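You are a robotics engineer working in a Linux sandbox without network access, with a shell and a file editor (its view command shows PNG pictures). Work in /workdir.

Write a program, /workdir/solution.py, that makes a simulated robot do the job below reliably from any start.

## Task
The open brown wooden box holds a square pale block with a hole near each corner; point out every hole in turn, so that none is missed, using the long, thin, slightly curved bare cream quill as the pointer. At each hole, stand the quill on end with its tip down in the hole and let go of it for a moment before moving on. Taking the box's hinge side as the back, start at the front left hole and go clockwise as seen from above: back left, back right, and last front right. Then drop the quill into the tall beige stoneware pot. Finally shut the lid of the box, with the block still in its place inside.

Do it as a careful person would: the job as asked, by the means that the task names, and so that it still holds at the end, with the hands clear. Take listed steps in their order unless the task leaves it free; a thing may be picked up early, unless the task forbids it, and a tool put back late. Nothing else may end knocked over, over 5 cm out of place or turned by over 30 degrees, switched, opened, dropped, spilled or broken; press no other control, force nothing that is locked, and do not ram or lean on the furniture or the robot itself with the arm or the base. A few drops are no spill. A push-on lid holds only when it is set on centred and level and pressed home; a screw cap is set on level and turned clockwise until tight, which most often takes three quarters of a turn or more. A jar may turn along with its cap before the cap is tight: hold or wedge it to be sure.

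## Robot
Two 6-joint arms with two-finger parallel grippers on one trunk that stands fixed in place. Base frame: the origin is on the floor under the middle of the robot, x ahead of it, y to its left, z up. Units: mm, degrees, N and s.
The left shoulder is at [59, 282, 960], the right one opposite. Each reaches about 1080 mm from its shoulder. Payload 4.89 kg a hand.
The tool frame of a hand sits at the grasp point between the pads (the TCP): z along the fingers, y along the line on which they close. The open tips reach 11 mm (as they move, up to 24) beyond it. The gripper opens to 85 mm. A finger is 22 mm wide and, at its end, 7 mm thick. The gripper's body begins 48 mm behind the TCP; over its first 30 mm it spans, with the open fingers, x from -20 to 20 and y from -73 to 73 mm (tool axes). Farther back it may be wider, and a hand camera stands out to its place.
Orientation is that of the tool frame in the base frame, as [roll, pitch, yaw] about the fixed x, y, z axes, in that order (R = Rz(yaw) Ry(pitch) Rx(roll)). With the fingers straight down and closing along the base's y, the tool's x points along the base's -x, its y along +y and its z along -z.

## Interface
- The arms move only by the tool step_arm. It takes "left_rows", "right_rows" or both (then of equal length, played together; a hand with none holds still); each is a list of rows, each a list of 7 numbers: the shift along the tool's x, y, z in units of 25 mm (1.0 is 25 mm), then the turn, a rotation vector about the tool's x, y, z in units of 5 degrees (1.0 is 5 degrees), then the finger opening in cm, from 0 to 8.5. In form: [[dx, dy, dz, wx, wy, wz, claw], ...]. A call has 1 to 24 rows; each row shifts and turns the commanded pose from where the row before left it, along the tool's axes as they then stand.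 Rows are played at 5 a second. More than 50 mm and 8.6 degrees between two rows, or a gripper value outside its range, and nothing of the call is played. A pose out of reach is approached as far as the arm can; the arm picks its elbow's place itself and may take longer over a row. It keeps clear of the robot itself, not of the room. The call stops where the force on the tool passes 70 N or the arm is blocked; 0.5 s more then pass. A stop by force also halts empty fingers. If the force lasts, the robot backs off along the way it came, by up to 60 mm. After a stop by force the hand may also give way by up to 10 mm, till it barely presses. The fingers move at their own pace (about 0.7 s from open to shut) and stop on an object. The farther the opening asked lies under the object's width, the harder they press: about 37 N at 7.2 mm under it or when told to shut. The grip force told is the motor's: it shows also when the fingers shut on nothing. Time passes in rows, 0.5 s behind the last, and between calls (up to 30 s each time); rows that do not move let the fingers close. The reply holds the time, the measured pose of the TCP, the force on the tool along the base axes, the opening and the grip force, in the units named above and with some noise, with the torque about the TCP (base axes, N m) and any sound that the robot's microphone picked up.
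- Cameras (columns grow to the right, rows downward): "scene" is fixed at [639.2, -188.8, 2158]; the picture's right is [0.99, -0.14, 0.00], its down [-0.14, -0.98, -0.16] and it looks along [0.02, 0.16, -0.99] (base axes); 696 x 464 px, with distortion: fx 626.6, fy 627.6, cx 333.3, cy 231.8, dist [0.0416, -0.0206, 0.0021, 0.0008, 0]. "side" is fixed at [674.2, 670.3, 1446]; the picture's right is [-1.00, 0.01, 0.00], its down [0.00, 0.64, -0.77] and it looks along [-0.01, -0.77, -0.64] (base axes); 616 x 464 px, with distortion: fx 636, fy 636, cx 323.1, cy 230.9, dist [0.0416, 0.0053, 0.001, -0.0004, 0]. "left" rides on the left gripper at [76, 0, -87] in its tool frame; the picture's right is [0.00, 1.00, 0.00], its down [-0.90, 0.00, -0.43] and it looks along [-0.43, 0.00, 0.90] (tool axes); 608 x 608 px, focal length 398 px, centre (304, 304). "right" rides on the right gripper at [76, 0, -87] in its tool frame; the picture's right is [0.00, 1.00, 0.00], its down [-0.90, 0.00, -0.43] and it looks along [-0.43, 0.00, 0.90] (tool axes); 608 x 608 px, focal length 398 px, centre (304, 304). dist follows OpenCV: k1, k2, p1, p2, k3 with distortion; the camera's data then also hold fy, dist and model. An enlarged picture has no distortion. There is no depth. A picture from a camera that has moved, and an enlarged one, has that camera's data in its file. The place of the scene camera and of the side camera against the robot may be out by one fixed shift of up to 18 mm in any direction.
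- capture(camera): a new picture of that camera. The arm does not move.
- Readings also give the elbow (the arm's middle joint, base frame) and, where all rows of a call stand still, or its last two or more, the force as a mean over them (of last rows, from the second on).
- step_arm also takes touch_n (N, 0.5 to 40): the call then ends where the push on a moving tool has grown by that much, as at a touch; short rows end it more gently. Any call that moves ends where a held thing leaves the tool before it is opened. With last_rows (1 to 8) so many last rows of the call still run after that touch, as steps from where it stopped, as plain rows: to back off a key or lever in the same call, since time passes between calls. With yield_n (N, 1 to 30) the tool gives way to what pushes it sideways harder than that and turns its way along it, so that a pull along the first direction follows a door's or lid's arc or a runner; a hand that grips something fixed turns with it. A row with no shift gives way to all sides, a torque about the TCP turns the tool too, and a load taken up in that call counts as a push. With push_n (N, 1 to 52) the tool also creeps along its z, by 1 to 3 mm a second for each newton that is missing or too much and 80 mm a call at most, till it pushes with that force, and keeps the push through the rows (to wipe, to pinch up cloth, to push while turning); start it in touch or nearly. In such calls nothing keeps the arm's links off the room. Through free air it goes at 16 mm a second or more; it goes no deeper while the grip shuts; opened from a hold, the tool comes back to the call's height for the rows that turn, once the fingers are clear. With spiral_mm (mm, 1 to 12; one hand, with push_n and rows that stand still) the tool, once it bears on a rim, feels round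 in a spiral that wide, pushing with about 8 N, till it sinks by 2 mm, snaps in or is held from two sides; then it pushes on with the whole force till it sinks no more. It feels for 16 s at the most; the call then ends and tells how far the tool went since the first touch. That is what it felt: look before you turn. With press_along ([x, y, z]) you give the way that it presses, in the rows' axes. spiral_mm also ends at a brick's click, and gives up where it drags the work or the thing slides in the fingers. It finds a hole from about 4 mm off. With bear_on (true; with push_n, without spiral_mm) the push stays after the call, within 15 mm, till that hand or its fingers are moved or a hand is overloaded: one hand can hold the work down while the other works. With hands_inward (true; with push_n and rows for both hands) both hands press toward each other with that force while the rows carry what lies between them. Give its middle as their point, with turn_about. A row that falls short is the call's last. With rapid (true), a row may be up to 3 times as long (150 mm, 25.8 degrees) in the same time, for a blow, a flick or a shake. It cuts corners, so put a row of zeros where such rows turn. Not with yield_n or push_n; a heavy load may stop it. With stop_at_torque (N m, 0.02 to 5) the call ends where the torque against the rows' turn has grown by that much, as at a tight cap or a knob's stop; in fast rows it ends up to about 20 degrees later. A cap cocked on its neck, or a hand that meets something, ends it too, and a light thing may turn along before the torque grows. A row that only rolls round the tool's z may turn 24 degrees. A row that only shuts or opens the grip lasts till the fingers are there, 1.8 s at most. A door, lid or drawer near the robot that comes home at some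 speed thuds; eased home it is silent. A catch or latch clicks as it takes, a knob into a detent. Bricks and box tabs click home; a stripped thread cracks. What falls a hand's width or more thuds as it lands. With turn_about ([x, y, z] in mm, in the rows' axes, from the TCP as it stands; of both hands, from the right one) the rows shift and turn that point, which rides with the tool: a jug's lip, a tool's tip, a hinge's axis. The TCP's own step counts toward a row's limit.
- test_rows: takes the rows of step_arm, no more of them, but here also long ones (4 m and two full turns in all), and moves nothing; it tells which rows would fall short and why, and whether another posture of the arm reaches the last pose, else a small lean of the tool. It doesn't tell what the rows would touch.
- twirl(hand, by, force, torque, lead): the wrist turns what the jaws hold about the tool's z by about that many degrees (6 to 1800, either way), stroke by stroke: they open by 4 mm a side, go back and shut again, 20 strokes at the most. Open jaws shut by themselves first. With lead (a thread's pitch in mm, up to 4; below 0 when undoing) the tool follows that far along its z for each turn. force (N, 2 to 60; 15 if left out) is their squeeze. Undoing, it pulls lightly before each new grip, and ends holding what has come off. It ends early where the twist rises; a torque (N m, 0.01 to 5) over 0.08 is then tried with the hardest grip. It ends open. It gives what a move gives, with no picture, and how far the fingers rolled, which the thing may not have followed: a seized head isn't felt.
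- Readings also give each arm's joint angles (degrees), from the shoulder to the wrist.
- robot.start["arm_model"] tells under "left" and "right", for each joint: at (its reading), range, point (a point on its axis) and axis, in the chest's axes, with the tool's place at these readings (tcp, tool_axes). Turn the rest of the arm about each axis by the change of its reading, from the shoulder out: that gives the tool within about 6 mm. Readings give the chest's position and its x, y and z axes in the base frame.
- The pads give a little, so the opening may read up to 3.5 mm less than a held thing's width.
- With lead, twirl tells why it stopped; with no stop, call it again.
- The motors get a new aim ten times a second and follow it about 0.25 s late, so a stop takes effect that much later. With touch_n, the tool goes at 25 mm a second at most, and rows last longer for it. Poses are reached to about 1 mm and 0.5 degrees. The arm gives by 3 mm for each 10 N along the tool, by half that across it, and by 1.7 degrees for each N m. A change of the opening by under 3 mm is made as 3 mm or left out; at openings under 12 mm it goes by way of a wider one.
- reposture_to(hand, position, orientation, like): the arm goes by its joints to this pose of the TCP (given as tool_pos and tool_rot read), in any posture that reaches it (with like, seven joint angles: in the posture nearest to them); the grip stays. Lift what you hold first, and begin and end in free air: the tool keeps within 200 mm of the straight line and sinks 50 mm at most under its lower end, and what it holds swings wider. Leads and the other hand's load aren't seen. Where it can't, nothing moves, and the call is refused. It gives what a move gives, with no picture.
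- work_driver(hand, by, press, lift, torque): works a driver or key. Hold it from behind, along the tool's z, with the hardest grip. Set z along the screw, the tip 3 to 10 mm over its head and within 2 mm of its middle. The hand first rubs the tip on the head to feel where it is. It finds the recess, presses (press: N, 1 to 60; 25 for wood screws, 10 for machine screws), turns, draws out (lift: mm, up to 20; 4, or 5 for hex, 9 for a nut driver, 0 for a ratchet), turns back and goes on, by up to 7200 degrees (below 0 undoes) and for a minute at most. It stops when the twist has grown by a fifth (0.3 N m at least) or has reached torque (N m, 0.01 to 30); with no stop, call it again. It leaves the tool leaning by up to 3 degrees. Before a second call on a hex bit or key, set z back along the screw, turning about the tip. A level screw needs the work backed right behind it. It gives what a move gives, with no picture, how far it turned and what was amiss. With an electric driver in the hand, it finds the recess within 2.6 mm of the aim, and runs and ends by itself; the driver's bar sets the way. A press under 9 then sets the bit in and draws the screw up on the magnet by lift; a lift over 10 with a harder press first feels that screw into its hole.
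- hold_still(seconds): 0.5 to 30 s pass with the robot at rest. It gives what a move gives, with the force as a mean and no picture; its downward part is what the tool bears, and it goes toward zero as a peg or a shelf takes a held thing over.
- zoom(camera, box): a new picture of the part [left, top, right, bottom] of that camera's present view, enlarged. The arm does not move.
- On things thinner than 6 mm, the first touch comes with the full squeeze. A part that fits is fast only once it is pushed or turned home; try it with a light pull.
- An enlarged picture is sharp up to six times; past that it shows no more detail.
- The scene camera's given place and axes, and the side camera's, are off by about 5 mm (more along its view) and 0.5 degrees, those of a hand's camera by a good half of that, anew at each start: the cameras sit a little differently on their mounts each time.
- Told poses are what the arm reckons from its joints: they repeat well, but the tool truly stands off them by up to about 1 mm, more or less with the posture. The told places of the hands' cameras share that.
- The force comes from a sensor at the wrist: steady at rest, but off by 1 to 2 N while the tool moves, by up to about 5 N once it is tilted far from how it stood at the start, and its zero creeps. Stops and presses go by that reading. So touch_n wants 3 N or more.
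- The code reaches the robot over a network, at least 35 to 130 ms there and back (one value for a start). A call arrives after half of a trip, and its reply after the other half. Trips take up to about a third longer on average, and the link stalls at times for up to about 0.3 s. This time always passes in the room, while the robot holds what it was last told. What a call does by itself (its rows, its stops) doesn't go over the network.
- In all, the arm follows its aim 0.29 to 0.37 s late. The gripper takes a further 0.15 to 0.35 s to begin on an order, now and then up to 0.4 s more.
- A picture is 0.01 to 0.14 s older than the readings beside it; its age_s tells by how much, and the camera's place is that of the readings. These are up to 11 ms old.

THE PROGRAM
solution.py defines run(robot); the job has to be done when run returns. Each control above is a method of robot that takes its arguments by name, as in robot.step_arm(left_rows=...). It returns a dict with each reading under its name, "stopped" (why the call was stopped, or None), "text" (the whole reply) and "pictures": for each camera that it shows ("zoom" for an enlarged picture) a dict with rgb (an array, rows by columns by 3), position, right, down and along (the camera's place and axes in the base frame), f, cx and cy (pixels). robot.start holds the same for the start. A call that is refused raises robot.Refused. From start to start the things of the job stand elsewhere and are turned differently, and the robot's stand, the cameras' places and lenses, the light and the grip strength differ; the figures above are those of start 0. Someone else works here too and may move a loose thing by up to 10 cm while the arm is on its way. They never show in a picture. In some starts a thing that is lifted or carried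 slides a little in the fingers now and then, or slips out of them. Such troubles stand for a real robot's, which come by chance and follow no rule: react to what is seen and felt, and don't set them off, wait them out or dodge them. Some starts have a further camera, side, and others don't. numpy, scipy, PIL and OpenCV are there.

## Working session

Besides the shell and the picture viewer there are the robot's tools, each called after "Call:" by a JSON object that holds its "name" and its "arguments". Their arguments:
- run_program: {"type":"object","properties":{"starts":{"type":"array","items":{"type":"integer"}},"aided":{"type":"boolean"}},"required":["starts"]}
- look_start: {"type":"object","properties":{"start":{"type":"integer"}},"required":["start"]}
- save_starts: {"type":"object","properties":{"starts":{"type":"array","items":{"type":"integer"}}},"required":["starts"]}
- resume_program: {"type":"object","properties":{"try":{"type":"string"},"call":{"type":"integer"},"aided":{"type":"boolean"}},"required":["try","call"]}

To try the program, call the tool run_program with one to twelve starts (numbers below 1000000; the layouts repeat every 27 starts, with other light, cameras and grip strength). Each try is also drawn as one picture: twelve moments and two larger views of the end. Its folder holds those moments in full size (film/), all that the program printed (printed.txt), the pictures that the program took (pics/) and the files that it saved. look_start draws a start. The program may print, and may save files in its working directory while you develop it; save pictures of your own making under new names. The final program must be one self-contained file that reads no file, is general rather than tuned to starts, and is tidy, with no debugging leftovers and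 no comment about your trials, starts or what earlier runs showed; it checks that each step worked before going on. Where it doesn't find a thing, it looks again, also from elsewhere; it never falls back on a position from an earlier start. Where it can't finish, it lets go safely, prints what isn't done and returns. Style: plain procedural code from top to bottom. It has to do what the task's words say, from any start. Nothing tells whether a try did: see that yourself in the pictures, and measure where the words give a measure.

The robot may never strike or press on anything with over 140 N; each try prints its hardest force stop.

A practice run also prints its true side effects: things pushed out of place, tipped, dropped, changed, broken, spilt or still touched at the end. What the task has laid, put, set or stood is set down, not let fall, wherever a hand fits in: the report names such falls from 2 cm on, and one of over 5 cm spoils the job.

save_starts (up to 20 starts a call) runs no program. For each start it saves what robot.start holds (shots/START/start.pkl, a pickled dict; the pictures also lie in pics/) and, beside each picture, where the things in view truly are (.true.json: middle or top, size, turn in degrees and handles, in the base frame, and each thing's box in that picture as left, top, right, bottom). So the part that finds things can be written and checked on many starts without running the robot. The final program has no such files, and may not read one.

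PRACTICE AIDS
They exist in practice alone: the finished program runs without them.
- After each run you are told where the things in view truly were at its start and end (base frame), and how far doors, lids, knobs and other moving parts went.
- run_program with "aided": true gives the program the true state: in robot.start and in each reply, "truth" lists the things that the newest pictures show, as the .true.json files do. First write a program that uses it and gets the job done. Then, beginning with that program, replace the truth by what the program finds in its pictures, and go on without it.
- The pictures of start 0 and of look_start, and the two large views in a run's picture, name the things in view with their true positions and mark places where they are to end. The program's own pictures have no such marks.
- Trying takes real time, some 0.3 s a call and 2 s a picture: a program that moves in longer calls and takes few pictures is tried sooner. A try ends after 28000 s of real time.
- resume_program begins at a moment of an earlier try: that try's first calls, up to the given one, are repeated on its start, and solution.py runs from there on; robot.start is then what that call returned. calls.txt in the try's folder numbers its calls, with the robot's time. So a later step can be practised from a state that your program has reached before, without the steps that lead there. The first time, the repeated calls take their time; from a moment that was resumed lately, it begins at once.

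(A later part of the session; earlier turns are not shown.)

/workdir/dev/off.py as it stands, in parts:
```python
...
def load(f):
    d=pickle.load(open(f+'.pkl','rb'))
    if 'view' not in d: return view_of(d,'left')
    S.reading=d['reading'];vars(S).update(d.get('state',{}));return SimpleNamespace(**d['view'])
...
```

View /tmp/m.png

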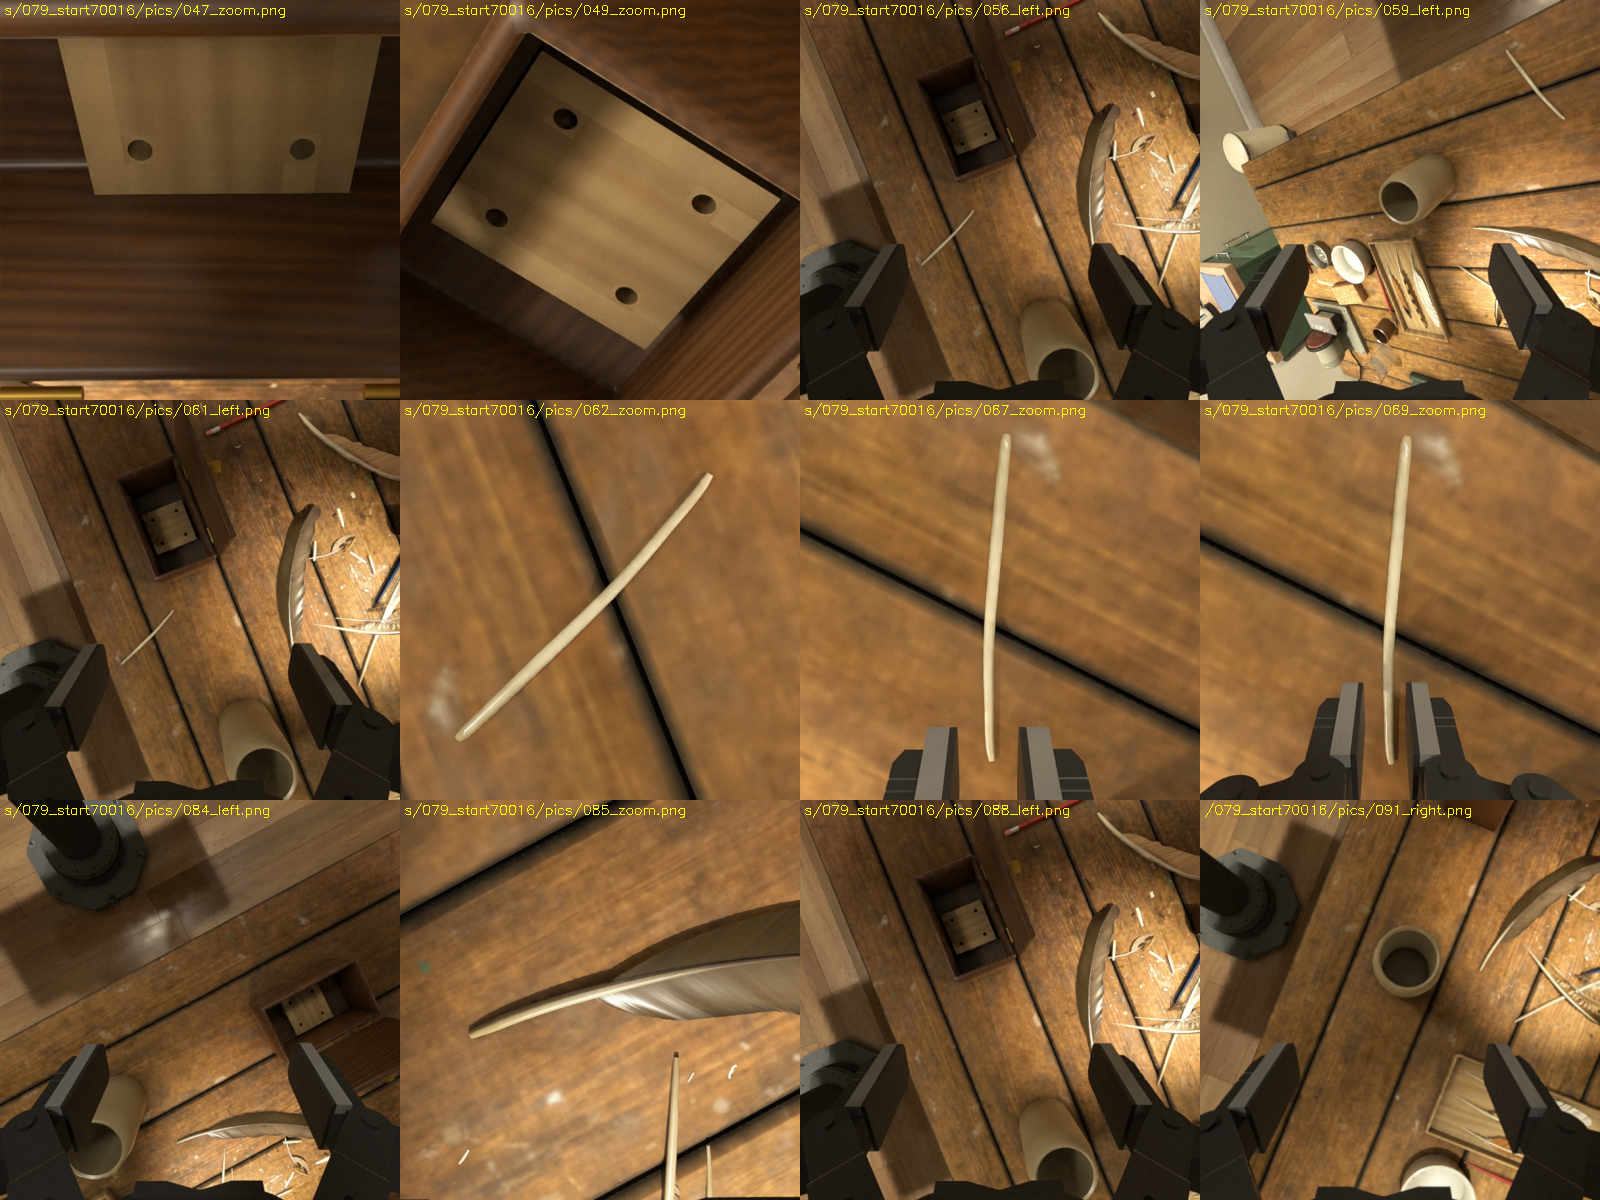

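```bash
cd /workdir && sed -n 1,68p solution.py && sed -n 1094,1352p solution.py
```

```text
"""Point out the block's four holes with the quill, drop the quill into the pot and shut the box.

One hand works while the other one watches with its camera. Lengths are in mm, angles in degrees.
"""
import itertools
from types import SimpleNamespace

import cv2
import numpy as np
from scipy import ndimage, optimize
from scipy.spatial.transform import Rotation

UP = np.array([0.0, 0.0, 1.0])
HANDS = ("left", "right")
OTHER = {"left": "right", "right": "left"}

# The things. Their own frames have x towards the hinge, y to the left and z up from the table.
BENCH_HEIGHT = 760.0
BOX_HALF, BOX_HEIGHT, BOX_WALL = np.array([45.0, 75.0]), 70.0, 6.0
HINGE, LID_LENGTH, LID_THICKNESS = np.array([47.0, 0.0, 71.0]), 98.0, 6.0
KNOB, LID_UPRIGHT, LID_BACK = np.array([-82.7, 0.0, 20.0]), 92.0, 105.0
BLOCK_HALF, BLOCK_TOP = 32.0, 23.2
HOLE_RADIUS, HOLE_DEPTH = 2.88, 12.0
HOLE_NAMES = ("front left", "back left", "back right", "front right")
HOLES = 19.0 * np.array([[-1, 1, 0], [1, 1, 0], [1, -1, 0], [-1, -1, 0]])
POT_RADIUS, POT_MOUTH, POT_HEIGHT, POT_FLOOR = 42.0, 32.0, 125.0, 5.0

# How far the clear part of the bench reaches before and behind the box's middle, and where the heap of feathers begins.
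FREE_STRIP, CLUTTER = np.array([-115.0, 70.0]), 170.0

# The quill's middle line: x runs from its tip to its cut end, y along its bow.
QUILL_LENGTH = 120.0
QUILL_X = [0, 1.5, 3, 10, 30, 51, 64, 80, 94, 108, 115, 120]
QUILL_BOW = [0, 0.1, 0.15, 0.5, 1.5, 2.6, 3.0, 2.8, 2.2, 1.4, 0.8, 0]
QUILL_RADIUS = [1.1, 1.6, 1.9, 2.0, 2.1, 2.05, 2.0, 1.85, 1.7, 1.55, 1.45, 1.15]

# The hand, in its tool frame.
FINGER_END, FINGER_HALF = 24.0, 11.0
PADS = [-FINGER_HALF, -2, -14], [FINGER_HALF, 2, FINGER_END]
LENS = np.array([76.0, 0.0, -87.0])
LENS_AXES = np.array([[0, -0.9021, -0.4315], [1, 0, 0], [0, -0.4315, 0.9021]])

# How the quill is held, how high over the block its tip is carried, and where it feels for a hole.
GRIP_STATION, GRIP_DEPTH, PICK_OPENING, GRIP_OPENING = 100.0, 13.0, 14.0, 28.0
SKIM, HOVER = 16.0, 106.0
ASIDES = 1.5 * np.array([[0, 0, 0], [0, -1, 0], [0, 1, 0], [-1, 0, 0], [1, 0, 0], [0, 0, 0], [0, -2, 0], [0, 2, 0]])

# A quill on the block: how far behind the box's middle the hand fits in best, its tilt for each mm of that, its opening.
NOOK, NOOK_TILT, NOOK_OPENING = 15.0, 0.7, 7.0

# Where the cameras go to look over the bench: hand, x, y, how far ahead it looks, roll.
LOOKOUTS = (("left", 780, 130, 0, 90), ("right", 780, -130, 0, -90), ("right", 780, -250, 0, 90),
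            ("left", 780, 130, 0, -90), ("left", 720, 250, 120, 0), ("right", 720, -250, 120, 0),
            ("right", 640, -60, 60, 0), ("left", 640, 60, 60, 0))

# What the program knows at the moment; begin() sets it up.
S = SimpleNamespace()


class Trouble(Exception):
    """A step didn't work."""


SLIPPED, SHIFTED, MISSED = "the quill has left the fingers", "the quill has shifted", "the fingers missed the quill"


# ---------------------------------------------------------------- geometry

# ---------------------------------------------------------------- taking the quill

def held_quill():
    return compose(pose_of(S.holder), S.grasp)


def upright_pose(grasp, tip, heading):
    """The tool's pose that holds the quill on end with its tip at the point, the fingers pointing at the heading."""
    orientation = axes(UP, level(heading)) @ axes(tangent(grasp, 20), UP).T
    return tip - orientation @ grasp[0], orientation


def hole_heading(hand, grasp, number):
    """The heading at which the hand can best stand the quill in the hole, or None."""
    hole, best = place(S.block, HOLES[number]), (3.0, None)
    straight = heading_of(S.box[1][:, 0])
    for heading in straight + np.arange(-60, 61, 5):
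        joints = [solve_arm(hand, upright_pose(grasp, hole + height * UP, heading)) for height in (-HOLE_DEPTH, HOVER)]
        if all(q is not None for q in joints):
            balls = arm_balls(hand, joints[0], GRIP_OPENING)[0]
            room = min((room_distance(balls[:, :3]) - balls[:, 3]).min(), (balls[:, 2] - balls[:, 3]).min() - S.table - 15)
            merit = min(room, 12) + 0.1 * min(joints[0][2], joints[1][2], 45) - 0.03 * abs(heading - straight)
            if room > 2 and merit > best[0]:
                best = merit, heading
    return best[1]


def pot_entry(hand, grasp):
    """The heading at which the hand gets the upright quill deepest into the pot, and the tip's place then; or None."""
    straight = heading_of(S.pot - S.arms[hand].base)
    for height, heading in itertools.product(range(12, 75, 4), straight + np.array([0, 20, -20, 40, -40, 60, -60, 80, -80])):
        tip = np.array([*S.pot[:2], S.table + height])
        poses = [upright_pose(grasp, tip + rise * UP, heading) for rise in (0, 50, POT_HEIGHT + 35 - height)]
        if all(is_free(hand, pose, PICK_OPENING, (40, 7, 0, -99)) for pose in poses):
            return heading, tip
    return None


def suits(hand, grasp, goal):
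    """Whether the hand, so holding the quill, can take it to the goal: a hole's number or "pot"."""
    if grasp[0][0] < 55:
        return False
    return (pot_entry(hand, grasp) if goal == "pot" else hole_heading(hand, grasp, goal)) is not None


def lying_pose(quill, station, lean, swerve):
    """The tool's pose that pinches the lying quill at the station, and the quill's pose in the fingers then.

    The fingers lean towards the tip; with a swerve near 180 the hand is turned round.
    """
    point = place(quill, quill_line(station)) * [1, 1, 0] + S.table * UP
    ahead = unit(turn(swerve * UP) @ -tangent(quill, station) * [1, 1, 0])
    orientation = axes(ahead * np.sin(np.radians(lean)) - UP * np.cos(np.radians(lean)), ahead)
    pose = point - orientation @ [-FINGER_HALF * np.sign(lean), 0, FINGER_END], orientation
    spin = turn(((swerve + 90) % 180 - 90) * UP)
    return pose, compose(inverse(pose), (point + spin @ (quill[0] - point), spin @ quill[1]))


def gets_down_to(hand, pose):
    resting = arm_balls(OTHER[hand], solve_arm(OTHER[hand], S.home[OTHER[hand]]), 85)[0]
    return all(is_free(hand, shifted(pose, rise * UP), PICK_OPENING, (-5, 4, 15, -99), resting) for rise in (0, 80, 40))


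def working_grip(quill, goal):
    """A hand and a grip near the cut end, leaning so that the fingers will slope down over the box's rim; or None."""
    hands = nearest_hands(S.pot if goal == "pot" else S.block[0])
    for lean, hand in itertools.product((20, 15, 26), hands):
        pose, grasp = lying_pose(quill, GRIP_STATION, lean, 0)
        if gets_down_to(hand, pose) and suits(hand, grasp, goal):
            return hand, (GRIP_STATION, lean, 0)
    return None


def any_grip(quill, stations=(60, 80, 40, 100, 20, 110, 10)):
    """A hand and a grip that will do to carry the quill to a handier place; or None."""
    leans = 0, 12, -12, 25, -25, 40, -40, 55
    for off, lean, station, about, hand in itertools.product((0, 12, -12, 24, -24), leans, stations, (0, 180), HANDS):
        if gets_down_to(hand, lying_pose(quill, station, lean, about + off)[0]):
            return hand, (station, lean, about + off)
    return None


def choose_grip(quill, goal):
    """After a miss another part of the quill is tried, since it may have sunk partly between two planks."""
    other_parts = ((), (116, 110), (4, 10), (60, 70, 50))[S.misses % 4]
    choice = any_grip(quill, other_parts) or working_grip(quill, goal) or any_grip(quill)
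    if choice is None:
        raise Trouble("no hand can get at the quill")
    return choice


def quill_in(view, frame, half):
    """The quill's pose if it lies on that part of the bench in the camera's present view; else None."""
    for guess in spot_quill(view, frame, half):
        quill = identify_quill(look_closely(view.camera, place(guess, quill_line([0, QUILL_LENGTH])), 22), guess)
        if quill is not None:
            return quill
    return None


def find_quill():
    """The pose of the quill, which lies on the bench unless it has fallen into or against something."""
    by_box = S.lost is None or norm((S.lost - S.block[0])[:2]) < 120
    middle = S.block[0] if by_box else np.array([*S.lost[:2], S.block[0][2]])
    in_box = S.lost is not None and np.all(np.abs(local(S.box, S.lost)[:2]) < BOX_HALF + 10)
    quill = (find_fallen(middle) if in_box else None) or find_in_pot()
    for count, view in enumerate(overviews(S.laid if S.lost is None else S.lost) if quill is None else ()):
        quill = quill_in(view, *footprint(view, S.table + 2))
        if quill is None and count == 2 and S.lost is not None and not in_box:
            quill = find_fallen(middle)
        if quill is not None:
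            break
    if quill is None:
        raise Trouble("the quill isn't found")
    return quill


def find_fallen(middle):
    views = []
    for hand, offset, roll in (("left", (-130, 50, 300), 0), ("left", (-40, 190, 300), 70),
                               ("right", (-10, -40, 340), -60), ("right", (-40, -190, 300), 70)):
        pose = viewing_pose(hand, middle + offset, middle + 30 * UP, roll)
        if pose is not None:
            set_fingers(hand, 85)
            travel(hand, pose)
            views.append(look_closely(hand, middle + 30 * UP, 125))
            follow_block(views[-1])
    return fallen_in(views, middle)


def find_in_pot():
    """The quill's pose if it left the fingers near the pot and is seen inside; else None."""
    if S.lost is None or norm((S.lost - S.pot)[:2]) > 130:
        return None
    for hand in sorted(HANDS, key=lambda hand: norm(pose_of(hand)[0] - S.pot)):
        poses = [viewing_pose(hand, S.pot + [*offset, 240], S.pot) for offset in -35 * compass(3)]
        poses, views = [pose for pose in poses if pose is not None], []
        if len(poses) < 2:
            continue
        if norm(pose_of(OTHER[hand])[0] - S.pot) < 150:
            travel(OTHER[hand], S.home[OTHER[hand]])
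        set_fingers(hand, 85)
        for pose in poses:
            travel(hand, pose)
            views.append(look_closely(hand, S.pot, 50))
        quill = leaning_in_pot(views)
        if quill is not None:
            return quill
    return None


def follow_quill(hand, quill, height, spread, with_end):
    """The quill that lies at this height, measured anew from above it; None if it no longer lies there."""
    view = look_closely(hand, place(quill, quill_line([0, QUILL_LENGTH])), 14)
    known = lying_on(height) + [(0, quill[0], quill[1][:, 0], 3)]
    quill, (seen,) = measure_quill([view], quill, (spread, 2, spread, 6), known)
    return quill if seen.seen > max(0.8 * seen.open, 45) and (seen.ends or not with_end) else None


def approach_quill(quill, goal):
    """Bring a hand just above the lying quill, looking again on the way down since it may be moved."""
    for _ in range(4):
        hand, grip = choose_grip(quill, goal)
        set_fingers(hand, PICK_OPENING)
        for height, spread in ((80, 6), (14, 3)):
            pose = lying_pose(quill, *grip)[0]
            travel(hand, shifted(pose, height * UP))
            last, quill = quill, follow_quill(hand, quill, S.table, spread, height > 50)
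            if quill is None:
                break
        else:
            return hand, *lying_pose(quill, *grip)
        travel(hand, raised(hand, pose, 170))
        quill = quill_in(look(hand), (place(last, [60, 0, 0]), np.eye(3)), [190, 190])
        if quill is None:
            break
    raise Trouble("the quill is no longer where it was seen")


def touch_down(hand, pose):
    """Lower the finger tips till they rest on the bench."""
    glide(hand, shifted(pose, 5 * UP), step=10, rest=2)
    glide(hand, shifted(pose, -4 * UP), step=1, rest=0, touch_n=3)


def pinch(hand, grasp, way_back):
    """Shut the fingers on the quill; if they miss it, draw them back."""
    opening = S.opening[hand]
    set_fingers(hand, 1)
    if not holds(hand):
        set_fingers(hand, opening)
        glide(hand, shifted(pose_of(hand), way_back), step=10, rest=3)
        S.misses += 1
        raise Trouble(MISSED)
    S.holder, S.grasp, S.standing, S.lost, S.misses = hand, grasp, None, None, 0


def away_from_edge(hand, pose):
    """Poses that raise the quill and bring it in line with the box, where there is bench all round it."""
    off = S.box[0][0] - place(compose(pose, S.grasp), [60, 0, 0])[0]
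    for share in (1, 0.6, 0.3, 0):
        inward = shifted(pose, share * (off - np.clip(off, -20, 60)) * level(0) + 10 * UP)
        way = line(pose, inward, 20) + line(inward, shifted(inward, 45 * UP), 20)
        if all(is_free(hand, step, 1, (5, 10, 15, -99), other_balls(hand)) for step in way):
            break
    return way


def pick_lying(quill, goal):
    hand, pose, grasp = approach_quill(quill, goal)
    touch_down(hand, pose)
    play(hand, [shifted(pose_of(hand), -1.2 * UP)], rest=0)
    pinch(hand, grasp, 60 * UP)
    clear = shifted(pose, 15 * UP)
    play(hand, line(pose_of(hand), clear, 5) + away_from_edge(hand, clear))


def fallen_grip(quill):
    """The hand and pose with the most room to take the quill where it has come to rest; or None."""
    best = 0.0, None
    for station, slant, roll, flip in itertools.product(range(8, 113, 8), range(30, 151, 15), range(0, 360, 20), (1, -1)):
        along = tangent(quill, station)
        inward = turn(roll * along) @ axes(along, np.array([0.1, 0, -1]))[:, 0]
        orientation = axes(inward * np.sin(np.radians(slant)) - along * np.cos(np.radians(slant)), -flip * along)
        if orientation[2, 2] > -0.25:
            continue
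        pose = place(quill, quill_line(station)) - (FINGER_END - 4) * orientation[:, 2], orientation
        balls = hand_balls(PICK_OPENING)
        points = place(pose, balls[:, :3])
        room = (np.minimum(room_distance(points), points[:, 2] - S.table) - balls[:, 3]).min()
        merit = min(room + 3, 11) - 0.04 * abs(slant - 90) - 2 * (1 + orientation[2, 2]) - 0.02 * abs(station - 60)
        for hand in HANDS:
            if merit > best[0] and all(is_free(hand, shifted(pose, shift), PICK_OPENING, (-3, -3, 0, -99))
                                       for shift in (0, -20 * orientation[:, 2], -50 * orientation[:, 2], 90 * UP)):
                best = merit, (hand, pose)
    return best[1]


def reach_for(quill, hand, pose):
    """Bring the fingers to the pose along their length, gently, and pinch the quill."""
    back = -50 * pose[1][:, 2]
    set_fingers(hand, PICK_OPENING)
    try:
        S.standing = quill
        travel(hand, shifted(pose, back))
    finally:
        S.standing = None
    glide(hand, shifted(pose, -back / 15), step=2.4, rest=0, touch_n=3.5)
    pinch(hand, compose(inverse(pose_of(hand)), quill), back)


def pick_fallen(quill, hand, pose):
    reach_for(quill, hand, pose)
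    tool, axis = pose_of(hand), quill[1][:, 0]
    out = shifted(tool, 16 * (axis * np.sign(axis[2]) if abs(axis[2]) > 0.85 else UP))
    play(hand, line(tool, out, 4) + line(out, shifted(tool, 90 * UP), 12))


def pick_out_of_pot(quill):
```

```bash
cd /workdir && sed -n 285,416p solution.py && sed -n 1468,1760p solution.py
```

```text
# ---------------------------------------------------------------- moving

def play(hand, poses, rest=1, **options):
    """Send the hand through the poses. With touch_n it ends at a touch, and tells so; any other stop is trouble."""
    rows, last = [], pose_of(hand)
    claw = S.opening[hand] / 10
    for pose in poses:
        shift, spin = local(last, pose[0]) / 25, turn_between(last[1], pose[1]) / 5
        rows.append([*shift.tolist(), *spin.tolist(), claw])
        last = pose
    rows += [[0.0] * 6 + [claw]] * rest
    force = np.array(S.reading[hand + "_force"])
    for first in range(0, len(rows), 24):
        try:
            S.reading = S.robot.step_arm(**{hand + "_rows": rows[first:first + 24]}, **options)
        except S.robot.Refused as refusal:
            raise Trouble("a move was refused (%s)" % refusal)
        stopped = S.reading["stopped"]
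        if S.holder == hand and (not holds(hand) or "left the tool" in str(stopped)):
            raise Trouble(SLIPPED)
        if "left the tool" in str(stopped) and not poses:
            return False
        if "as much as was asked" in str(stopped):
            return True
        if stopped or "out of reach" in S.reading["text"]:
            raise Trouble(stopped or "a pose is out of reach")
        if norm(S.reading[hand + "_force"] - force) > options.get("touch_n", np.inf):
            return True
    return False


def holds(hand):
    """Whether the fingers press on something as thin as the quill."""
    return S.reading[hand + "_grasp_force"] > 6 and 1.2 < S.reading[hand + "_gripper_width"] < 6


def line(a, b, step=30.0):
    spin = turn_between(a[1], b[1])
    count = int(max(norm(b[0] - a[0]) / step, norm(spin) / min(6, step / 2))) + 1
    return [(a[0] + (b[0] - a[0]) * t, a[1] @ turn(spin * t)) for t in np.arange(1, count + 1) / count]


def glide(hand, pose, step=30.0, **options):
    return play(hand, line(pose_of(hand), pose, step), **options)


def set_fingers(hand, opening):
    """Move the fingers, and wait till they are there or press on something."""
    if S.opening[hand] != opening:
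        S.opening[hand] = float(opening)
        for _ in range(5):
            before = S.reading[hand + "_gripper_width"]
            play(hand, [], rest=4)
            width = S.reading[hand + "_gripper_width"]
            pressing = abs(width - before) < 0.6 and S.reading[hand + "_grasp_force"] > 2
            if pressing or opening > 12 and abs(width - opening) < 1.5:
                break


def swing(hand, a, b):
    """Poses from a to b: the point goes straight where it can, the turn follows the joints."""
    qa, qb = solve_arm(hand, a), solve_arm(hand, b)
    qa = joints_of(hand) if qa is None else qa
    if qb is None:
        return None
    count = int(max(norm(b[0] - a[0]) / 28, np.abs(qb - qa).max() / 6)) + 1
    while True:
        times = np.arange(count + 1) / count
        joints = [qa + (qb - qa) * t for t in times]
        poses = [skeleton(hand, q)[0] for q in joints]
        direct = [(a[0] + (b[0] - a[0]) * t, pose[1]) for t, pose in zip(times, poses)]
        solved = [solve_arm(hand, pose) for pose in direct[1:]]
        if all(q is not None for q in solved) and np.abs(np.diff([qa] + solved, axis=0)).max() < 12:
            poses, joints = direct, [qa] + solved
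        if all(norm(u[0] - v[0]) < 36 and norm(turn_between(u[1], v[1])) < 7 for u, v in zip(poses, poses[1:])):
            return list(zip(poses[1:], joints[1:]))
        count += 1 + count // 5


def raised(hand, pose, height):
    """The pose lifted, and drawn towards the shoulder as far as the reach asks."""
    home = unit((S.arms[hand].base - pose[0]) * [1, 1, 0])
    for back in range(0, 200, 20):
        candidate = shifted(pose, height * UP + back * home)
        if solve_arm(hand, candidate) is not None:
            return candidate
    return pose


def route(hand, goal, by_home=False):
    """A free way to the goal, with more room to spare the farther it is from both ends; or None."""
    start, joints = pose_of(hand), solve_arm(hand, goal)
    if joints is None:
        return None
    others, opening = other_balls(hand), S.opening[hand]
    ends = [(pose[0], clearances(hand, q, opening, others)) for pose, q in ((start, joints_of(hand)), (goal, joints))]
    for first, last in ((0, 0), (0, 50), (50, 0), (50, 50), (0, 120), (120, 0), (120, 120), (190, 190)):
        stops = [start, raised(hand, start, first)][:1 + bool(first)] + [S.home[hand]] * by_home
        stops += [raised(hand, goal, last)] * bool(last) + [goal]
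        legs = [swing(hand, a, b) for a, b in zip(stops, stops[1:])]
        if any(leg is None for leg in legs):
            continue
        path = [step for leg in legs for step in leg]
        for pose, q in path:
            need = np.array([55.0, 25.0, 25.0, 25.0])
            for position, room in ends:
                gone = np.array([norm(pose[0] - position)] + [norm((pose[0] - position)[:2])] * 3)
                need = np.minimum(need, np.minimum(room - 2, [55, 10, 15, 15]) + 0.2 * np.maximum(gone - 15, 0))
            if np.any(clearances(hand, q, opening, others) < need):
                break
        else:
            return [pose for pose, _ in path]
    return None


def travel(hand, goal):
    """Go to the goal by a free way. Where the arms are in each other's way, empty hands go home first."""
    joints = solve_arm(hand, goal)
    if joints is None:
        raise Trouble("a pose is out of reach")
    for mover in (OTHER[hand], hand, OTHER[hand], None):
        if clearances(hand, joints, S.opening[hand], other_balls(hand))[2] > (12 if mover else 3):
            path = route(hand, goal) or (route(hand, goal, True) if mover is None or hand != S.holder else None)
            if path is not None:
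                play(hand, path)
                return
        if mover not in (None, S.holder) and norm(pose_of(mover)[0] - S.home[mover][0]) > 20:
            play(mover, route(mover, S.home[mover]) or [])
    raise Trouble("no free way for the %s hand" % hand)


# ---------------------------------------------------------------- cameras


def laying_pose(middle, heading):
    """The tool's pose that holds the quill level over the point, with the finger tips on the bench.

    A quill that points nearly along the fingers can only be set down aslant, on its far end.
    """
    along = S.grasp[1][:, 0] / norm(S.grasp[1][:2, 0])
    orientation = axes(level(heading), UP) @ axes([*along[:2], np.clip(along[2], -0.85, 0.85)], -UP).T
    position = middle - orientation @ place(S.grasp, [60, 0, 0])
    tips = np.array([[-FINGER_HALF, 0, FINGER_END], [FINGER_HALF, 0, FINGER_END]])
    ends = place(S.grasp, quill_line([0, QUILL_LENGTH]))
    position[2] = S.table - min(*tips @ orientation[2], *ends @ orientation[2] + 1)
    return position, orientation


def regrips(quills, goal):
    """Whether a working grip will take the quill in each of these poses, once it has been let go."""
    holder, S.holder = S.holder, None
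    handy = all(working_grip(quill, goal) for quill in quills)
    S.holder = holder
    return handy


def handy_place(hand, goal):
    """The tool's pose that lays the held quill on free bench between the things, where a working grip takes it."""
    near, far = S.box[0][0] + FREE_STRIP
    now = place(held_quill(), [60, 0, 0]) * [1, 1, 0] + (S.table + 2) * UP
    choices = itertools.product(range(-180, 181, 30), range(-300, 301, 30), range(-180, 180, 20))

    def effort(choice):
        x, y, spin = choice
        return np.hypot(x, y) + 0.5 * abs(spin) + 2 * max(abs(now[0] + x - S.box[0][0] + 30) - 45, 0)

    for x, y, spin in sorted(choices, key=effort):
        middle, heading = now + [x, y, 0], heading_of(held_quill()[1][:, 0]) + spin
        lying = [(middle + off * level(0) - 60 * level(heading + off), turn((heading + off) * UP)) for off in (0, 9, -9)]
        points = quill_balls(lying[0])[:, :3]
        across_planks = abs(level(heading)[0]) > 0.3
        if across_planks and near < points[:, 0].min() and points[:, 0].max() < far and room_distance(points).min() > 30:
            pose = laying_pose(middle, heading)
            if gets_down_to(hand, pose) and (goal is None or regrips(lying, goal)):
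                return pose
    raise Trouble("there is no free place to lay the quill")


def tip_in_box():
    return bool(np.all(np.abs(local(S.box, held_quill()[0])[:2]) < BOX_HALF))


def lift_out(hand):
    """If the quill's tip is in the box, raise it above the rim."""
    rise = S.block[0][2] + HOVER - held_quill()[0][2]
    if rise > 5 and tip_in_box():
        glide(hand, raised(hand, pose_of(hand), rise), step=15)


def lay_down(goal):
    hand = S.holder
    lift_out(hand)
    pose = handy_place(hand, goal)
    travel(hand, shifted(pose, 50 * UP))
    touch_down(hand, pose)
    S.holder, S.laid = None, place(held_quill(), [60, 0, 0])
    set_fingers(hand, PICK_OPENING)
    glide(hand, shifted(pose, 60 * UP), step=15)


def rescue(quill, goal):
    """Take the quill from an awkward position and lay it on the bench."""
    S.standing, S.lost = None, place(quill, [60, 0, 0])
    in_pot = norm((S.lost - S.pot)[:2]) < POT_MOUTH and quill[0][2] < S.pot[2] - 50
    grip = None if in_pot else fallen_grip(quill)
    if in_pot:
        pick_out_of_pot(quill)
    elif grip is not None:
        pick_fallen(quill, *grip)
    elif np.abs(local(S.block, S.lost)).max() < BLOCK_HALF + 12:
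        pick_off_block(quill)
    else:
        raise Trouble("no hand can get at the fallen quill")
    lay_down(goal)


def standing_grips(quill, hands):
    """Ways (hand, pose, grasp) to take the standing quill near its top, with the fingers sloping down."""
    point, along = place(quill, quill_line(GRIP_STATION)), tangent(quill, GRIP_STATION)
    straight = heading_of(S.box[1][:, 0])
    for hand, slant, heading in itertools.product(hands, (50, 60, 70, 80), sorted(range(-60, 61, 10), key=abs)):
        forward = axes(along, level(straight + heading))[:, 0]
        orientation = axes(forward * np.sin(np.radians(slant)) - along * np.cos(np.radians(slant)), -along)
        pose = point - GRIP_DEPTH * orientation[:, 2], orientation
        grasp = compose(inverse(pose), quill)
        upright = upright_pose(grasp, quill[0], heading_of(orientation[:, 2]))
        way = [shifted(pose, -40 * orientation[:, 2]), pose, upright, shifted(upright, HOVER * UP)]
        if all(is_free(hand, step, GRIP_OPENING, (15, 4, 0, -99)) for step in way):
            yield hand, pose, grasp


# ---------------------------------------------------------------- pointing out the holes

def both_views(hand, points, margin):
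    """The points as the working hand and the watching one see them; the block's place is corrected on the way."""
    own = look_closely(hand, points, margin)
    watch = look_closely(OTHER[hand], np.vstack([points, place(S.block, 1.2 * HOLES)]), margin)
    if not follow_block(watch):
        check_box(OTHER[hand])
    return own, watch


def slide_grasp(distance):
    """Take the quill to sit this much farther back in the fingers."""
    S.grasp = shifted(S.grasp, distance * S.grasp[1][:, 0])


def measure_grasp(hand, with_tip):
    """See with both cameras how the quill sits in the fingers. If that can't be made out, lay it down.

    Its tip shows only above the box, and it counts as slid lengthwise only as far as both cameras agree.
    """
    tool, guess = pose_of(hand), held_quill()
    stations = np.arange(QUILL_LENGTH)
    station = stations[norm(place(S.grasp, quill_line(stations)) - [0, 0, GRIP_DEPTH + 5]).argmin()]
    pinched = place(tool, place(S.grasp, quill_line(station)) * [1, 0, 1])
    known = ties(station, pinched, [25, 2, 25], tool[1]) + [(station, pinched, guess[1][:, 0], 1.0)]
    views = both_views(hand, place(guess, quill_line([0, station])), 33 if with_tip else 18)
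    quill, traces = measure_quill(views, guess, (25, 4, 32, 0), known, False)
    points = place(quill, quill_line(stations))
    if any(t.seen < min(45, 0.45 * t.open) for t in traces) or slab_distance(tool, *PADS, points).min() > 6:
        lay_down(None)
        raise Trouble("the quill isn't seen in the fingers")
    S.grasp = compose(inverse(tool), quill)
    if with_tip:
        tips = [trace(view, quill, (1, 1, 1, 20)).ends.get(0.0, quill[0]) for view in views]
        slide_grasp(np.median([0, *local(quill, tips)[:, 0]]))
    if norm(points - place(guess, quill_line(stations))).max() > 8:
        raise Trouble(SHIFTED)


def insert(hand, number):
    """Bring the quill's tip down to the bottom of the hole, feeling around if it lands on the edge."""
    def over(height, aside=0.0):
        return upright_pose(S.grasp, place(S.block, HOLES[number] + S.bias[hand] + aside + height * UP), heading)

    def sound(aside):
        """Lower the tip till it touches; tells how far under the block's top it then seems to be."""
        glide(hand, over(SKIM - 2, aside), step=2)
        glide(hand, over(-HOLE_DEPTH - 7, aside), step=1.4, rest=0, touch_n=3.5)
        return S.block[0][2] - held_quill()[0][2]

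    def back_up():
        glide(hand, shifted(pose_of(hand), (S.block[0][2] + SKIM - held_quill()[0][2]) * UP), step=4)

    heading = hole_heading(hand, S.grasp, number)
    way = line(pose_of(hand), over(SKIM), 8)
    clear = tip_in_box() and all(is_free(hand, pose, S.opening[hand], (15, 1, 0, -99)) for pose in way)
    from_above = S.doubtful or not clear
    S.doubtful, length_known, asides = True, True, ASIDES
    for _ in range(10):
        if from_above:
            lift_out(hand)
            travel(hand, over(HOVER))
            check_box(OTHER[hand])
            measure_grasp(hand, True)
            way = line(pose_of(hand), over(HOVER), 8) + line(over(HOVER), over(55), 15) + line(over(55), over(SKIM), 8)
        play(hand, way, rest=2)
        measure_grasp(hand, False)
        if not length_known:
            slide_grasp(sound(HOLES[number] * [0, -0.5, 0]))
            back_up()
        depth = sound(asides[0])
        if abs(depth - HOLE_DEPTH) < 4:
            S.bias[hand], S.doubtful = np.clip(S.bias[hand] + asides[0] / 2, -2, 2), False
            return
        on_edge = abs(depth) < 2.5
        slide_grasp(min(depth, 0))
        back_up()
        way, asides = [], asides[int(on_edge):]
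        length_known = on_edge and len(asides) != 4
        from_above = not length_known
        if len(asides) == 0:
            break
    raise Trouble("the tip doesn't go into the hole")


def let_go(hand, number):
    """Lean the quill a little, as it will by itself in the wide hole, then open the fingers and draw them back."""
    hole, tool = place(S.block, HOLES[number]), pose_of(hand)
    lean, pivot = turn(6 * unit(np.cross(tool[1][:, 2], UP))), hole - 7 * UP
    play(hand, line(tool, (pivot + lean @ (tool[0] - pivot) + UP, lean @ tool[1]), 3))
    S.holder, S.standing, S.hole, S.worker = None, held_quill(), number, hand
    set_fingers(hand, GRIP_OPENING + 8)
    tool = pose_of(hand)
    glide(hand, shifted(tool, -45 * unit(tool[1][:, 2] - 0.3 * UP)), step=10, rest=8)


def measure_standing(hand):
    """See with both cameras how the quill stands in its hole."""
    views = both_views(hand, place(seated(S.hole)[0], quill_line([10, QUILL_LENGTH])), 30)
    hole, (guess, known) = place(S.block, HOLES[S.hole]), seated(S.hole)
    guess = guess[0], axes(UP, S.standing[1][:, 1])[:, [2, 0, 1]]
    quill, traces = measure_quill(views, guess, (3, 6, 30, 4), known)
    astray = norm(place(quill, quill_line(HOLE_DEPTH)) - hole) > 4 or quill[1][2, 0] < 0.92
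    if astray or any(t.seen < min(30, 0.5 * t.open) for t in traces):
        S.standing, S.lost = None, hole
        raise Trouble("the quill doesn't stand in the hole")
    S.standing, S.unsure = quill, False


def draw_out(goal):
    """Take the standing quill, with a hand that can bring it to the goal, and lift it out of its hole.

    It is set upright first: aslant, it can wedge itself in the hole and take the block along.
    """
    grips = list(standing_grips(S.standing, (S.worker, OTHER[S.worker])))
    if not grips:
        rescue(S.standing, goal)
        return
    hand, pose, _ = next((grip for grip in grips if suits(grip[0], grip[2], goal)), grips[0])
    set_fingers(hand, GRIP_OPENING)
    travel(hand, shifted(pose, -40 * pose[1][:, 2]))
    if hand != S.worker or S.unsure:
        S.worker, before = hand, S.standing
        post_watcher(OTHER[hand])
        measure_standing(hand)
        pose = shifted(pose, place(S.standing, quill_line(GRIP_STATION)) - place(before, quill_line(GRIP_STATION)))
    S.unsure = True
    glide(hand, pose, step=8, rest=2)
    pinch(hand, compose(inverse(pose), S.standing), -45 * pose[1][:, 2])
    hole, heading = place(S.block, HOLES[S.hole]), heading_of(pose[1][:, 2])
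    inside, outside = (upright_pose(S.grasp, hole + height * UP, heading) for height in (2 - HOLE_DEPTH, SKIM))
    play(hand, line(pose_of(hand), inside, 4) + [inside] + line(inside, outside, 3), rest=2)
    before = S.block
    if follow_block(look_closely(OTHER[hand], place(S.block, HOLES), 22)):
        return
    if glide(hand, inside, step=1.5, touch_n=3.5) and held_quill()[0][2] > hole[2] - HOLE_DEPTH / 2:
        glide(hand, outside, step=3)
        check_box(OTHER[hand])
        return
    let_go(hand, S.hole)
    raise Trouble("the block isn't seen to stay down as the quill is lifted")


def pick_up(goal):
    """Find the quill and take it, however it lies or stands."""
    quill, S.doubtful = find_quill(), True
    gaps = norm(place(S.block, HOLES) - place(quill, quill_line(HOLE_DEPTH)))
    if gaps.min() < 6 and quill[1][2, 0] > 0.95:
        S.standing, S.hole, S.unsure = quill, gaps.argmin(), True
        draw_out(goal)
    elif quill_balls(quill)[:, 2].max() < S.table + 10 and any_grip(quill):
        pick_lying(quill, goal)
    else:
        rescue(quill, goal)


def fetch(goal):
    """Get the quill into a hand that can take it to the goal; tells which hand."""
    if S.standing is not None:
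        draw_out(goal)
    for _ in range(4):
        if S.holder is None:
            pick_up(goal)
        if S.holder is not None:
            if suits(S.holder, S.grasp, goal):
                return S.holder
            lay_down(goal)
    raise Trouble("no grip on the quill will do")


def point_out(number):
    hand = fetch(number)
    insert(hand, number)
    let_go(hand, number)
    measure_standing(hand)


# ---------------------------------------------------------------- the pot

def check_pot(hand):
    """See where the pot stands while this hand holds the quill over it; tells whether it is still where it was."""
    before, pose = S.pot, pot_watching_pose(OTHER[hand])
    if pose is not None:
        set_fingers(OTHER[hand], 85)
        travel(OTHER[hand], pose)
    if not (pose is not None and follow_pot(look(OTHER[hand])) or follow_pot(look(hand))) or norm(S.pot - before) > 20:
        lay_down("pot")
        find_pot()
        raise Trouble("the pot wasn't where it had been")
    return norm(S.pot - before) < 6


def drop_in_pot():
```

```bash
cd /workdir && sed -n 1760,1923p solution.py; cat dev/mk.sh; ls dev; for f in 069_zoom 084_left; do python3 -c "
import json;j=json.load(open('runs/079_start70016/pics/$f.json'));print(j)"; done
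```

```text
def drop_in_pot():
    """Lower the quill into the pot as far as the hand allows, and let it go."""
    if find_in_pot() is not None:
        return
    hand = fetch("pot")
    lift_out(hand)
    for _ in range(3):
        entry = pot_entry(hand, S.grasp)
        if entry is None:
            raise Trouble("the hand can't get at the pot")
        heading, tip = entry
        travel(hand, upright_pose(S.grasp, S.pot + 35 * UP, heading))
        if check_pot(hand):
            break
    tip[:2] = S.pot[:2]
    above, inside = upright_pose(S.grasp, S.pot + 25 * UP, heading), upright_pose(S.grasp, tip, heading)
    glide(hand, above, step=10)
    glide(hand, inside, step=5, touch_n=3.5)
    if held_quill()[0][2] > tip[2] + 40:
        glide(hand, above, step=10)
        lay_down(None)
        raise Trouble("the quill doesn't go into the pot")
    S.holder, S.lost = None, tip
    set_fingers(hand, PICK_OPENING)
    play(hand, [], rest=3)
    glide(hand, shifted(pose_of(hand), 50 * UP - 20 * pose_of(hand)[1][:, 2]), step=10)
    if find_in_pot() is None:
        raise Trouble("the quill isn't seen in the pot")


# ---------------------------------------------------------------- the lid

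def knob_pose(angle, lean, gap=0.0):
    """The tool's pose with the knob between the finger tips. The hand turns with the lid as far as the bench allows."""
    orientation = S.box[1] @ turn([0, 180 - min(90 - angle + lean, 70), 0])
    return place(lid_frame(angle), KNOB + [0, 0, gap + 0.15 * abs(lean)]) - 14 * orientation[:, 2], orientation


def behind_lid(lean):
    """The poses just above the lid's edge and beside its knob, both well behind its face."""
    beside = knob_pose(S.lid, lean, 8)
    return shifted(beside, -36 * lid_frame(S.lid)[1][:, 0]), beside


def lid_is_shut(hand):
    """Whether both cameras see the lid's knob where it is with the lid down."""
    knob = place(lid_frame(0), KNOB)
    post_watcher(hand)
    post_watcher(OTHER[hand])
    around, votes = np.indices((29, 29, 41)).transpose(1, 2, 3, 0).reshape(29 * 29, 41, 3) - [14, 14, 10], []
    for view in (look(hand), look(OTHER[hand])):
        shade, reach = np.log(smoothed(view, knob, 2.0)[..., 1] + 6), 11 * view.focal[0] / norm(knob - view.told[0])
        brighter = shade - np.max([moved(shade, u * reach) for u in compass(10)], 0)
        votes.append(np.nan_to_num(sample(brighter, project(view, knob + around)), nan=-1).ravel())
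    best = np.sum(votes, 0).argmax()
    return np.min(votes, 0)[best] > 0.2 and around.reshape(-1, 3)[best, 2] < 6


def shut_lid():
    """Take the lid by its knob and lead it down."""
    hands = nearest_hands(S.box[0])
    if S.lid > 45:
        check_box(hands[1])
    elif lid_is_shut(hands[0]):
        return
    if not measure_lid(hands[0]) and S.lid < 45:
        raise Trouble("the lid is seen neither shut nor open")
    if norm(local(S.box, S.block[0])[:2]) > 25:
        raise Trouble("the block isn't in its place")
    if S.lid > LID_UPRIGHT + 4:
        swing_lid(LID_UPRIGHT)
    choices = [(hand, lean) for hand in hands for lean in range(-4, 25, 2)
               if all(solve_arm(hand, shifted(pose, 6 * S.box[1][:, 0])) is not None for pose in behind_lid(lean))]
    if not choices:
        raise Trouble("no hand can get at the lid's knob")
    hand, lean = choices[0]
    set_fingers(hand, 30)
    travel(hand, behind_lid(lean)[0])
    post_watcher(OTHER[hand])
    if measure_box([look(hand), look(OTHER[hand])], S.lid + np.arange(-12, 13, 3))[1] < 0.5:
        raise Trouble("the lid isn't where it was")
    above, beside = behind_lid(lean)
    glide(hand, above, step=8)
    if glide(hand, beside, step=3, touch_n=4):
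        glide(hand, above, step=8)
        raise Trouble("the fingers touch the lid's edge")
    start = S.lid - 2
    glide(hand, knob_pose(start, lean), step=3, rest=2)
    set_fingers(hand, 9)
    try:
        if not 10 < S.reading[hand + "_gripper_width"] < 14:
            raise Trouble("the fingers missed the knob")
        S.lid = 0.0
        play(hand, [knob_pose(angle, lean) for angle in np.arange(start - 3, 12, -3)])
        play(hand, [knob_pose(angle, lean) for angle in np.arange(12, -4, -1)], rest=0, touch_n=5)
    finally:
        set_fingers(hand, 30)
        glide(hand, shifted(pose_of(hand), 45 * unit(0.8 * UP - pose_of(hand)[1][:, 2])), step=10)
    if not lid_is_shut(hand):
        raise Trouble("the lid isn't seen to be shut")


# ---------------------------------------------------------------- the job

def take_stock():
    """After a mishap: find out whether the quill is still in the fingers, and draw empty hands out of tight places."""
    hand, S.holder = S.holder, None
    if hand is not None:
        play(hand, [], rest=3)
        if holds(hand):
            S.holder = hand
        else:
            S.lost = place(compose(pose_of(hand), S.grasp), [60, 0, 0])
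            glide(hand, raised(hand, pose_of(hand), 40), step=15)
            set_fingers(hand, PICK_OPENING)
    for hand in HANDS:
        if hand != S.holder and clearances(hand, joints_of(hand), S.opening[hand], None)[1] < 0:
            set_fingers(hand, max(S.opening[hand], PICK_OPENING))
            glide(hand, shifted(pose_of(hand), -50 * pose_of(hand)[1][:, 2]), step=8)


def attempt(step, *arguments):
    """Try the step till it works, or till the same trouble keeps coming back."""
    troubles = []
    while True:
        try:
            if troubles:
                take_stock()
            return step(*arguments)
        except Trouble as trouble:
            print("Trouble:", trouble)
            troubles.append(str(trouble))
            if len(troubles) == 14 or str(trouble) not in (SLIPPED, SHIFTED, MISSED) and troubles.count(str(trouble)) == 3:
                raise


def put_away():
    if S.holder is not None:
        lay_down(None)


def withdraw():
    """Lay down the quill if it is still held, and take both hands back."""
    for step in [(put_away,)] + [(travel, hand, S.home[hand]) for hand in HANDS]:
        try:
            attempt(*step)
        except Exception as trouble:
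            print("The hands couldn't be cleared (%s)." % trouble)


def run(robot):
    begin(robot)
    steps = [("finding the box", find_box), ("finding the pot", find_pot)]
    steps += [("pointing out the %s hole" % name, point_out, number) for number, name in enumerate(HOLE_NAMES)]
    steps += [("dropping the quill into the pot", drop_in_pot), ("shutting the lid", shut_lid)]
    try:
        while steps:
            attempt(*steps[0][1:])
            steps.pop(0)
        print("Done.")
    except Exception as trouble:
        print("Not done (%s): %s." % (trouble, ", ".join(step[0] for step in steps)))
    withdraw()
#!/bin/bash
cd /workdir; cat dev/p[0-9]_*.py dev/dbg.py "$@" > solution.py; python3 -c "import ast;ast.parse(open('solution.py').read())"
base.py
dbg.py
ed.py
final.py
final_v1.txt
final_v2.txt
final_v4.txt
final_v5.txt
g.sh
mk.sh
mont.py
off.py
p1_motion.py
p2_cam.py
p3_block.py
p4_quillsee.py
p5_pick.py
p6_holes.py
p7_end.py
r.sh
stands.py
stub.py
sum.sh
v1
v2
v3
v4
v5
{'position': [669.0, 95.3, 902.7], 'right': [-0.453, 0.8915, 0.0035], 'down': [0.876, 0.4444, 0.1874], 'along': [0.1655, 0.088, -0.9823], 'f': 589.4, 'cx': 284.0, 'cy': 366.9, 'age_s': 0.024}
{'position': [651.5, 107.2, 1179.1], 'right': [0.4686, 0.882, 0.0476], 'down': [0.8784, -0.4711, 0.0803], 'along': [0.0933, 0.0043, -0.9957], 'f': 398.4, 'cx': 304.0, 'cy': 304.0, 'age_s': 0.042}
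```

```bash
cd /workdir && cat > solution.py <<'E'
def run(robot):
    print(robot.start["text"])
    for k in range(3):
        r = robot.capture(camera="left")
        print(r["t"], r["left_tool_pos"], r["left_gripper_width"], r["left_grasp_force"])
    robot.capture(camera="side")
    robot.capture(camera="scene")
E
```

```text
(no output)
```

Call:
{"name": "resume_program", "arguments": {"try": "079_start70016", "call": 58}}

```text
start 70016: the program crashed; ended at 128 s after 1 calls; force stops 0; side effects: quill upright curved is still touched; picture: runs/080_start70016/film.png
truly, at the start (base frame, mm): curved long quill middle [682.0, 106.0, 762.0], turned 26.0 degrees; first jig hole top [761.0, 269.0, 771.0], turned -90.0 degrees; third jig hole top [799.0, 269.0, 771.0], turned -90.0 degrees; fourth jig hole top [799.0, 231.0, 771.0], turned -90.0 degrees; second jig hole top [761.0, 231.0, 771.0], turned -90.0 degrees; stoneware feather pot middle [775.0, -81.0, 822.0], turned -115.0 degrees; chair box lid middle [832.0, 250.0, 882.0], turned to 92.1 degrees (shut 0.0, open 105.0); wooden chair box middle [780.0, 250.0, 795.0], turned -90.0 degrees; four-hole leg jig middle [780.0, 250.0, 774.0], turned -90.0 degrees
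truly, at the end (base frame, mm): curved long quill middle [683.0, 105.0, 762.0], turned 25.0 degrees; first jig hole top [761.0, 269.0, 771.0], turned -90.0 degrees; third jig hole top [799.0, 269.0, 771.0], turned -90.0 degrees; fourth jig hole top [799.0, 231.0, 771.0], turned -90.0 degrees; second jig hole top [761.0, 231.0, 771.0], turned -90.0 degrees; stoneware feather pot middle [775.0, -81.0, 822.0], turned -115.0 degrees; chair box lid middle [832.0, 250.0, 882.0], turned to 92.1 degrees (shut 0.0, open 105.0); wooden chair box middle [780.0, 250.0, 795.0], turned -90.0 degrees; four-hole leg jig middle [780.0, 250.0, 774.0], turned -90.0 degrees; dark grey feather middle [932.0, 90.0, 763.0], turned 65.0 degrees; thick quill rail middle [981.0, 135.0, 762.0], turned -112.0 degrees; small spotted feather middle [1010.0, 124.0, 763.0], turned 6.0 degrees; thin clear quill tube middle [1042.0, 99.0, 761.0], turned -54.0 degrees; pointed clear quill tube middle [1040.0, 168.0, 762.0], turned -92.0 degrees; barred wing feather middle [1019.0, -14.0, 764.0], turned -21.0 degrees; tan downy feather middle [1045.0, 12.0, 764.0], turned -12.0 degrees
truly, parts that move: chair box lid turns from 0 (shut) to 105 (open) degrees: 92.1 at the start, 92.1 to 92.1 on the way, 92.1 at the end
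t: 127.5
left_tool_pos: [715.6, 117.8, 786.1]
left_tool_rot: [-180.0, -15.1, -152.8]
left_force: [0.6, 1.0, 2.7]
left_mean force: [0.62, 1.16, 2.58]
left_moment: [-0.13, 0.04, 0.04]
left_gripper_width: 2.9
left_grasp_force: 37.9
left_joint angles: [10.9, 48.3, 0.0, 72.9, 109.1, 80.8, 37.1]
left_elbow: [370.1, 353.0, 1243.1]
right_tool_pos: [469.4, -479.1, 1132.8]
right_tool_rot: [-179.8, -0.3, 179.9]
right_force: [-0.1, 0.0, -0.6]
right_mean force: [-0.05, 0.09, -0.55]
right_moment: [-0.02, -0.02, 0.01]
right_gripper_width: 85.2
right_grasp_force: 0.0
right_joint angles: [-26.9, -13.5, 0.0, 103.2, 89.5, 90.3, -26.9]
right_elbow: [-24.9, -369.1, 1372.9]
left joints allow a turn about the tool's z of: [210.0, -130.0]
chest position: [-0.0, -0.0, 960.0]
chest axes: [[1.0, 0.0, 0.0001], [0.0, 1.0, 0.0], [-0.0001, 0.0, 1.0]]
Traceback (most recent call last):
  File "solution.py", line 5, in run
    print(r["t"], r["left_tool_pos"], r["left_gripper_width"], r["left_grasp_force"])
          ~^^^^^
KeyError: 't'
```

```bash
cd /workdir && cat > solution.py <<'E'
def run(robot):
    print(robot.start["text"])
    for k in range(6):
        robot.capture(camera="left")
    robot.capture(camera="side")
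E
```

```text
(no output)
```

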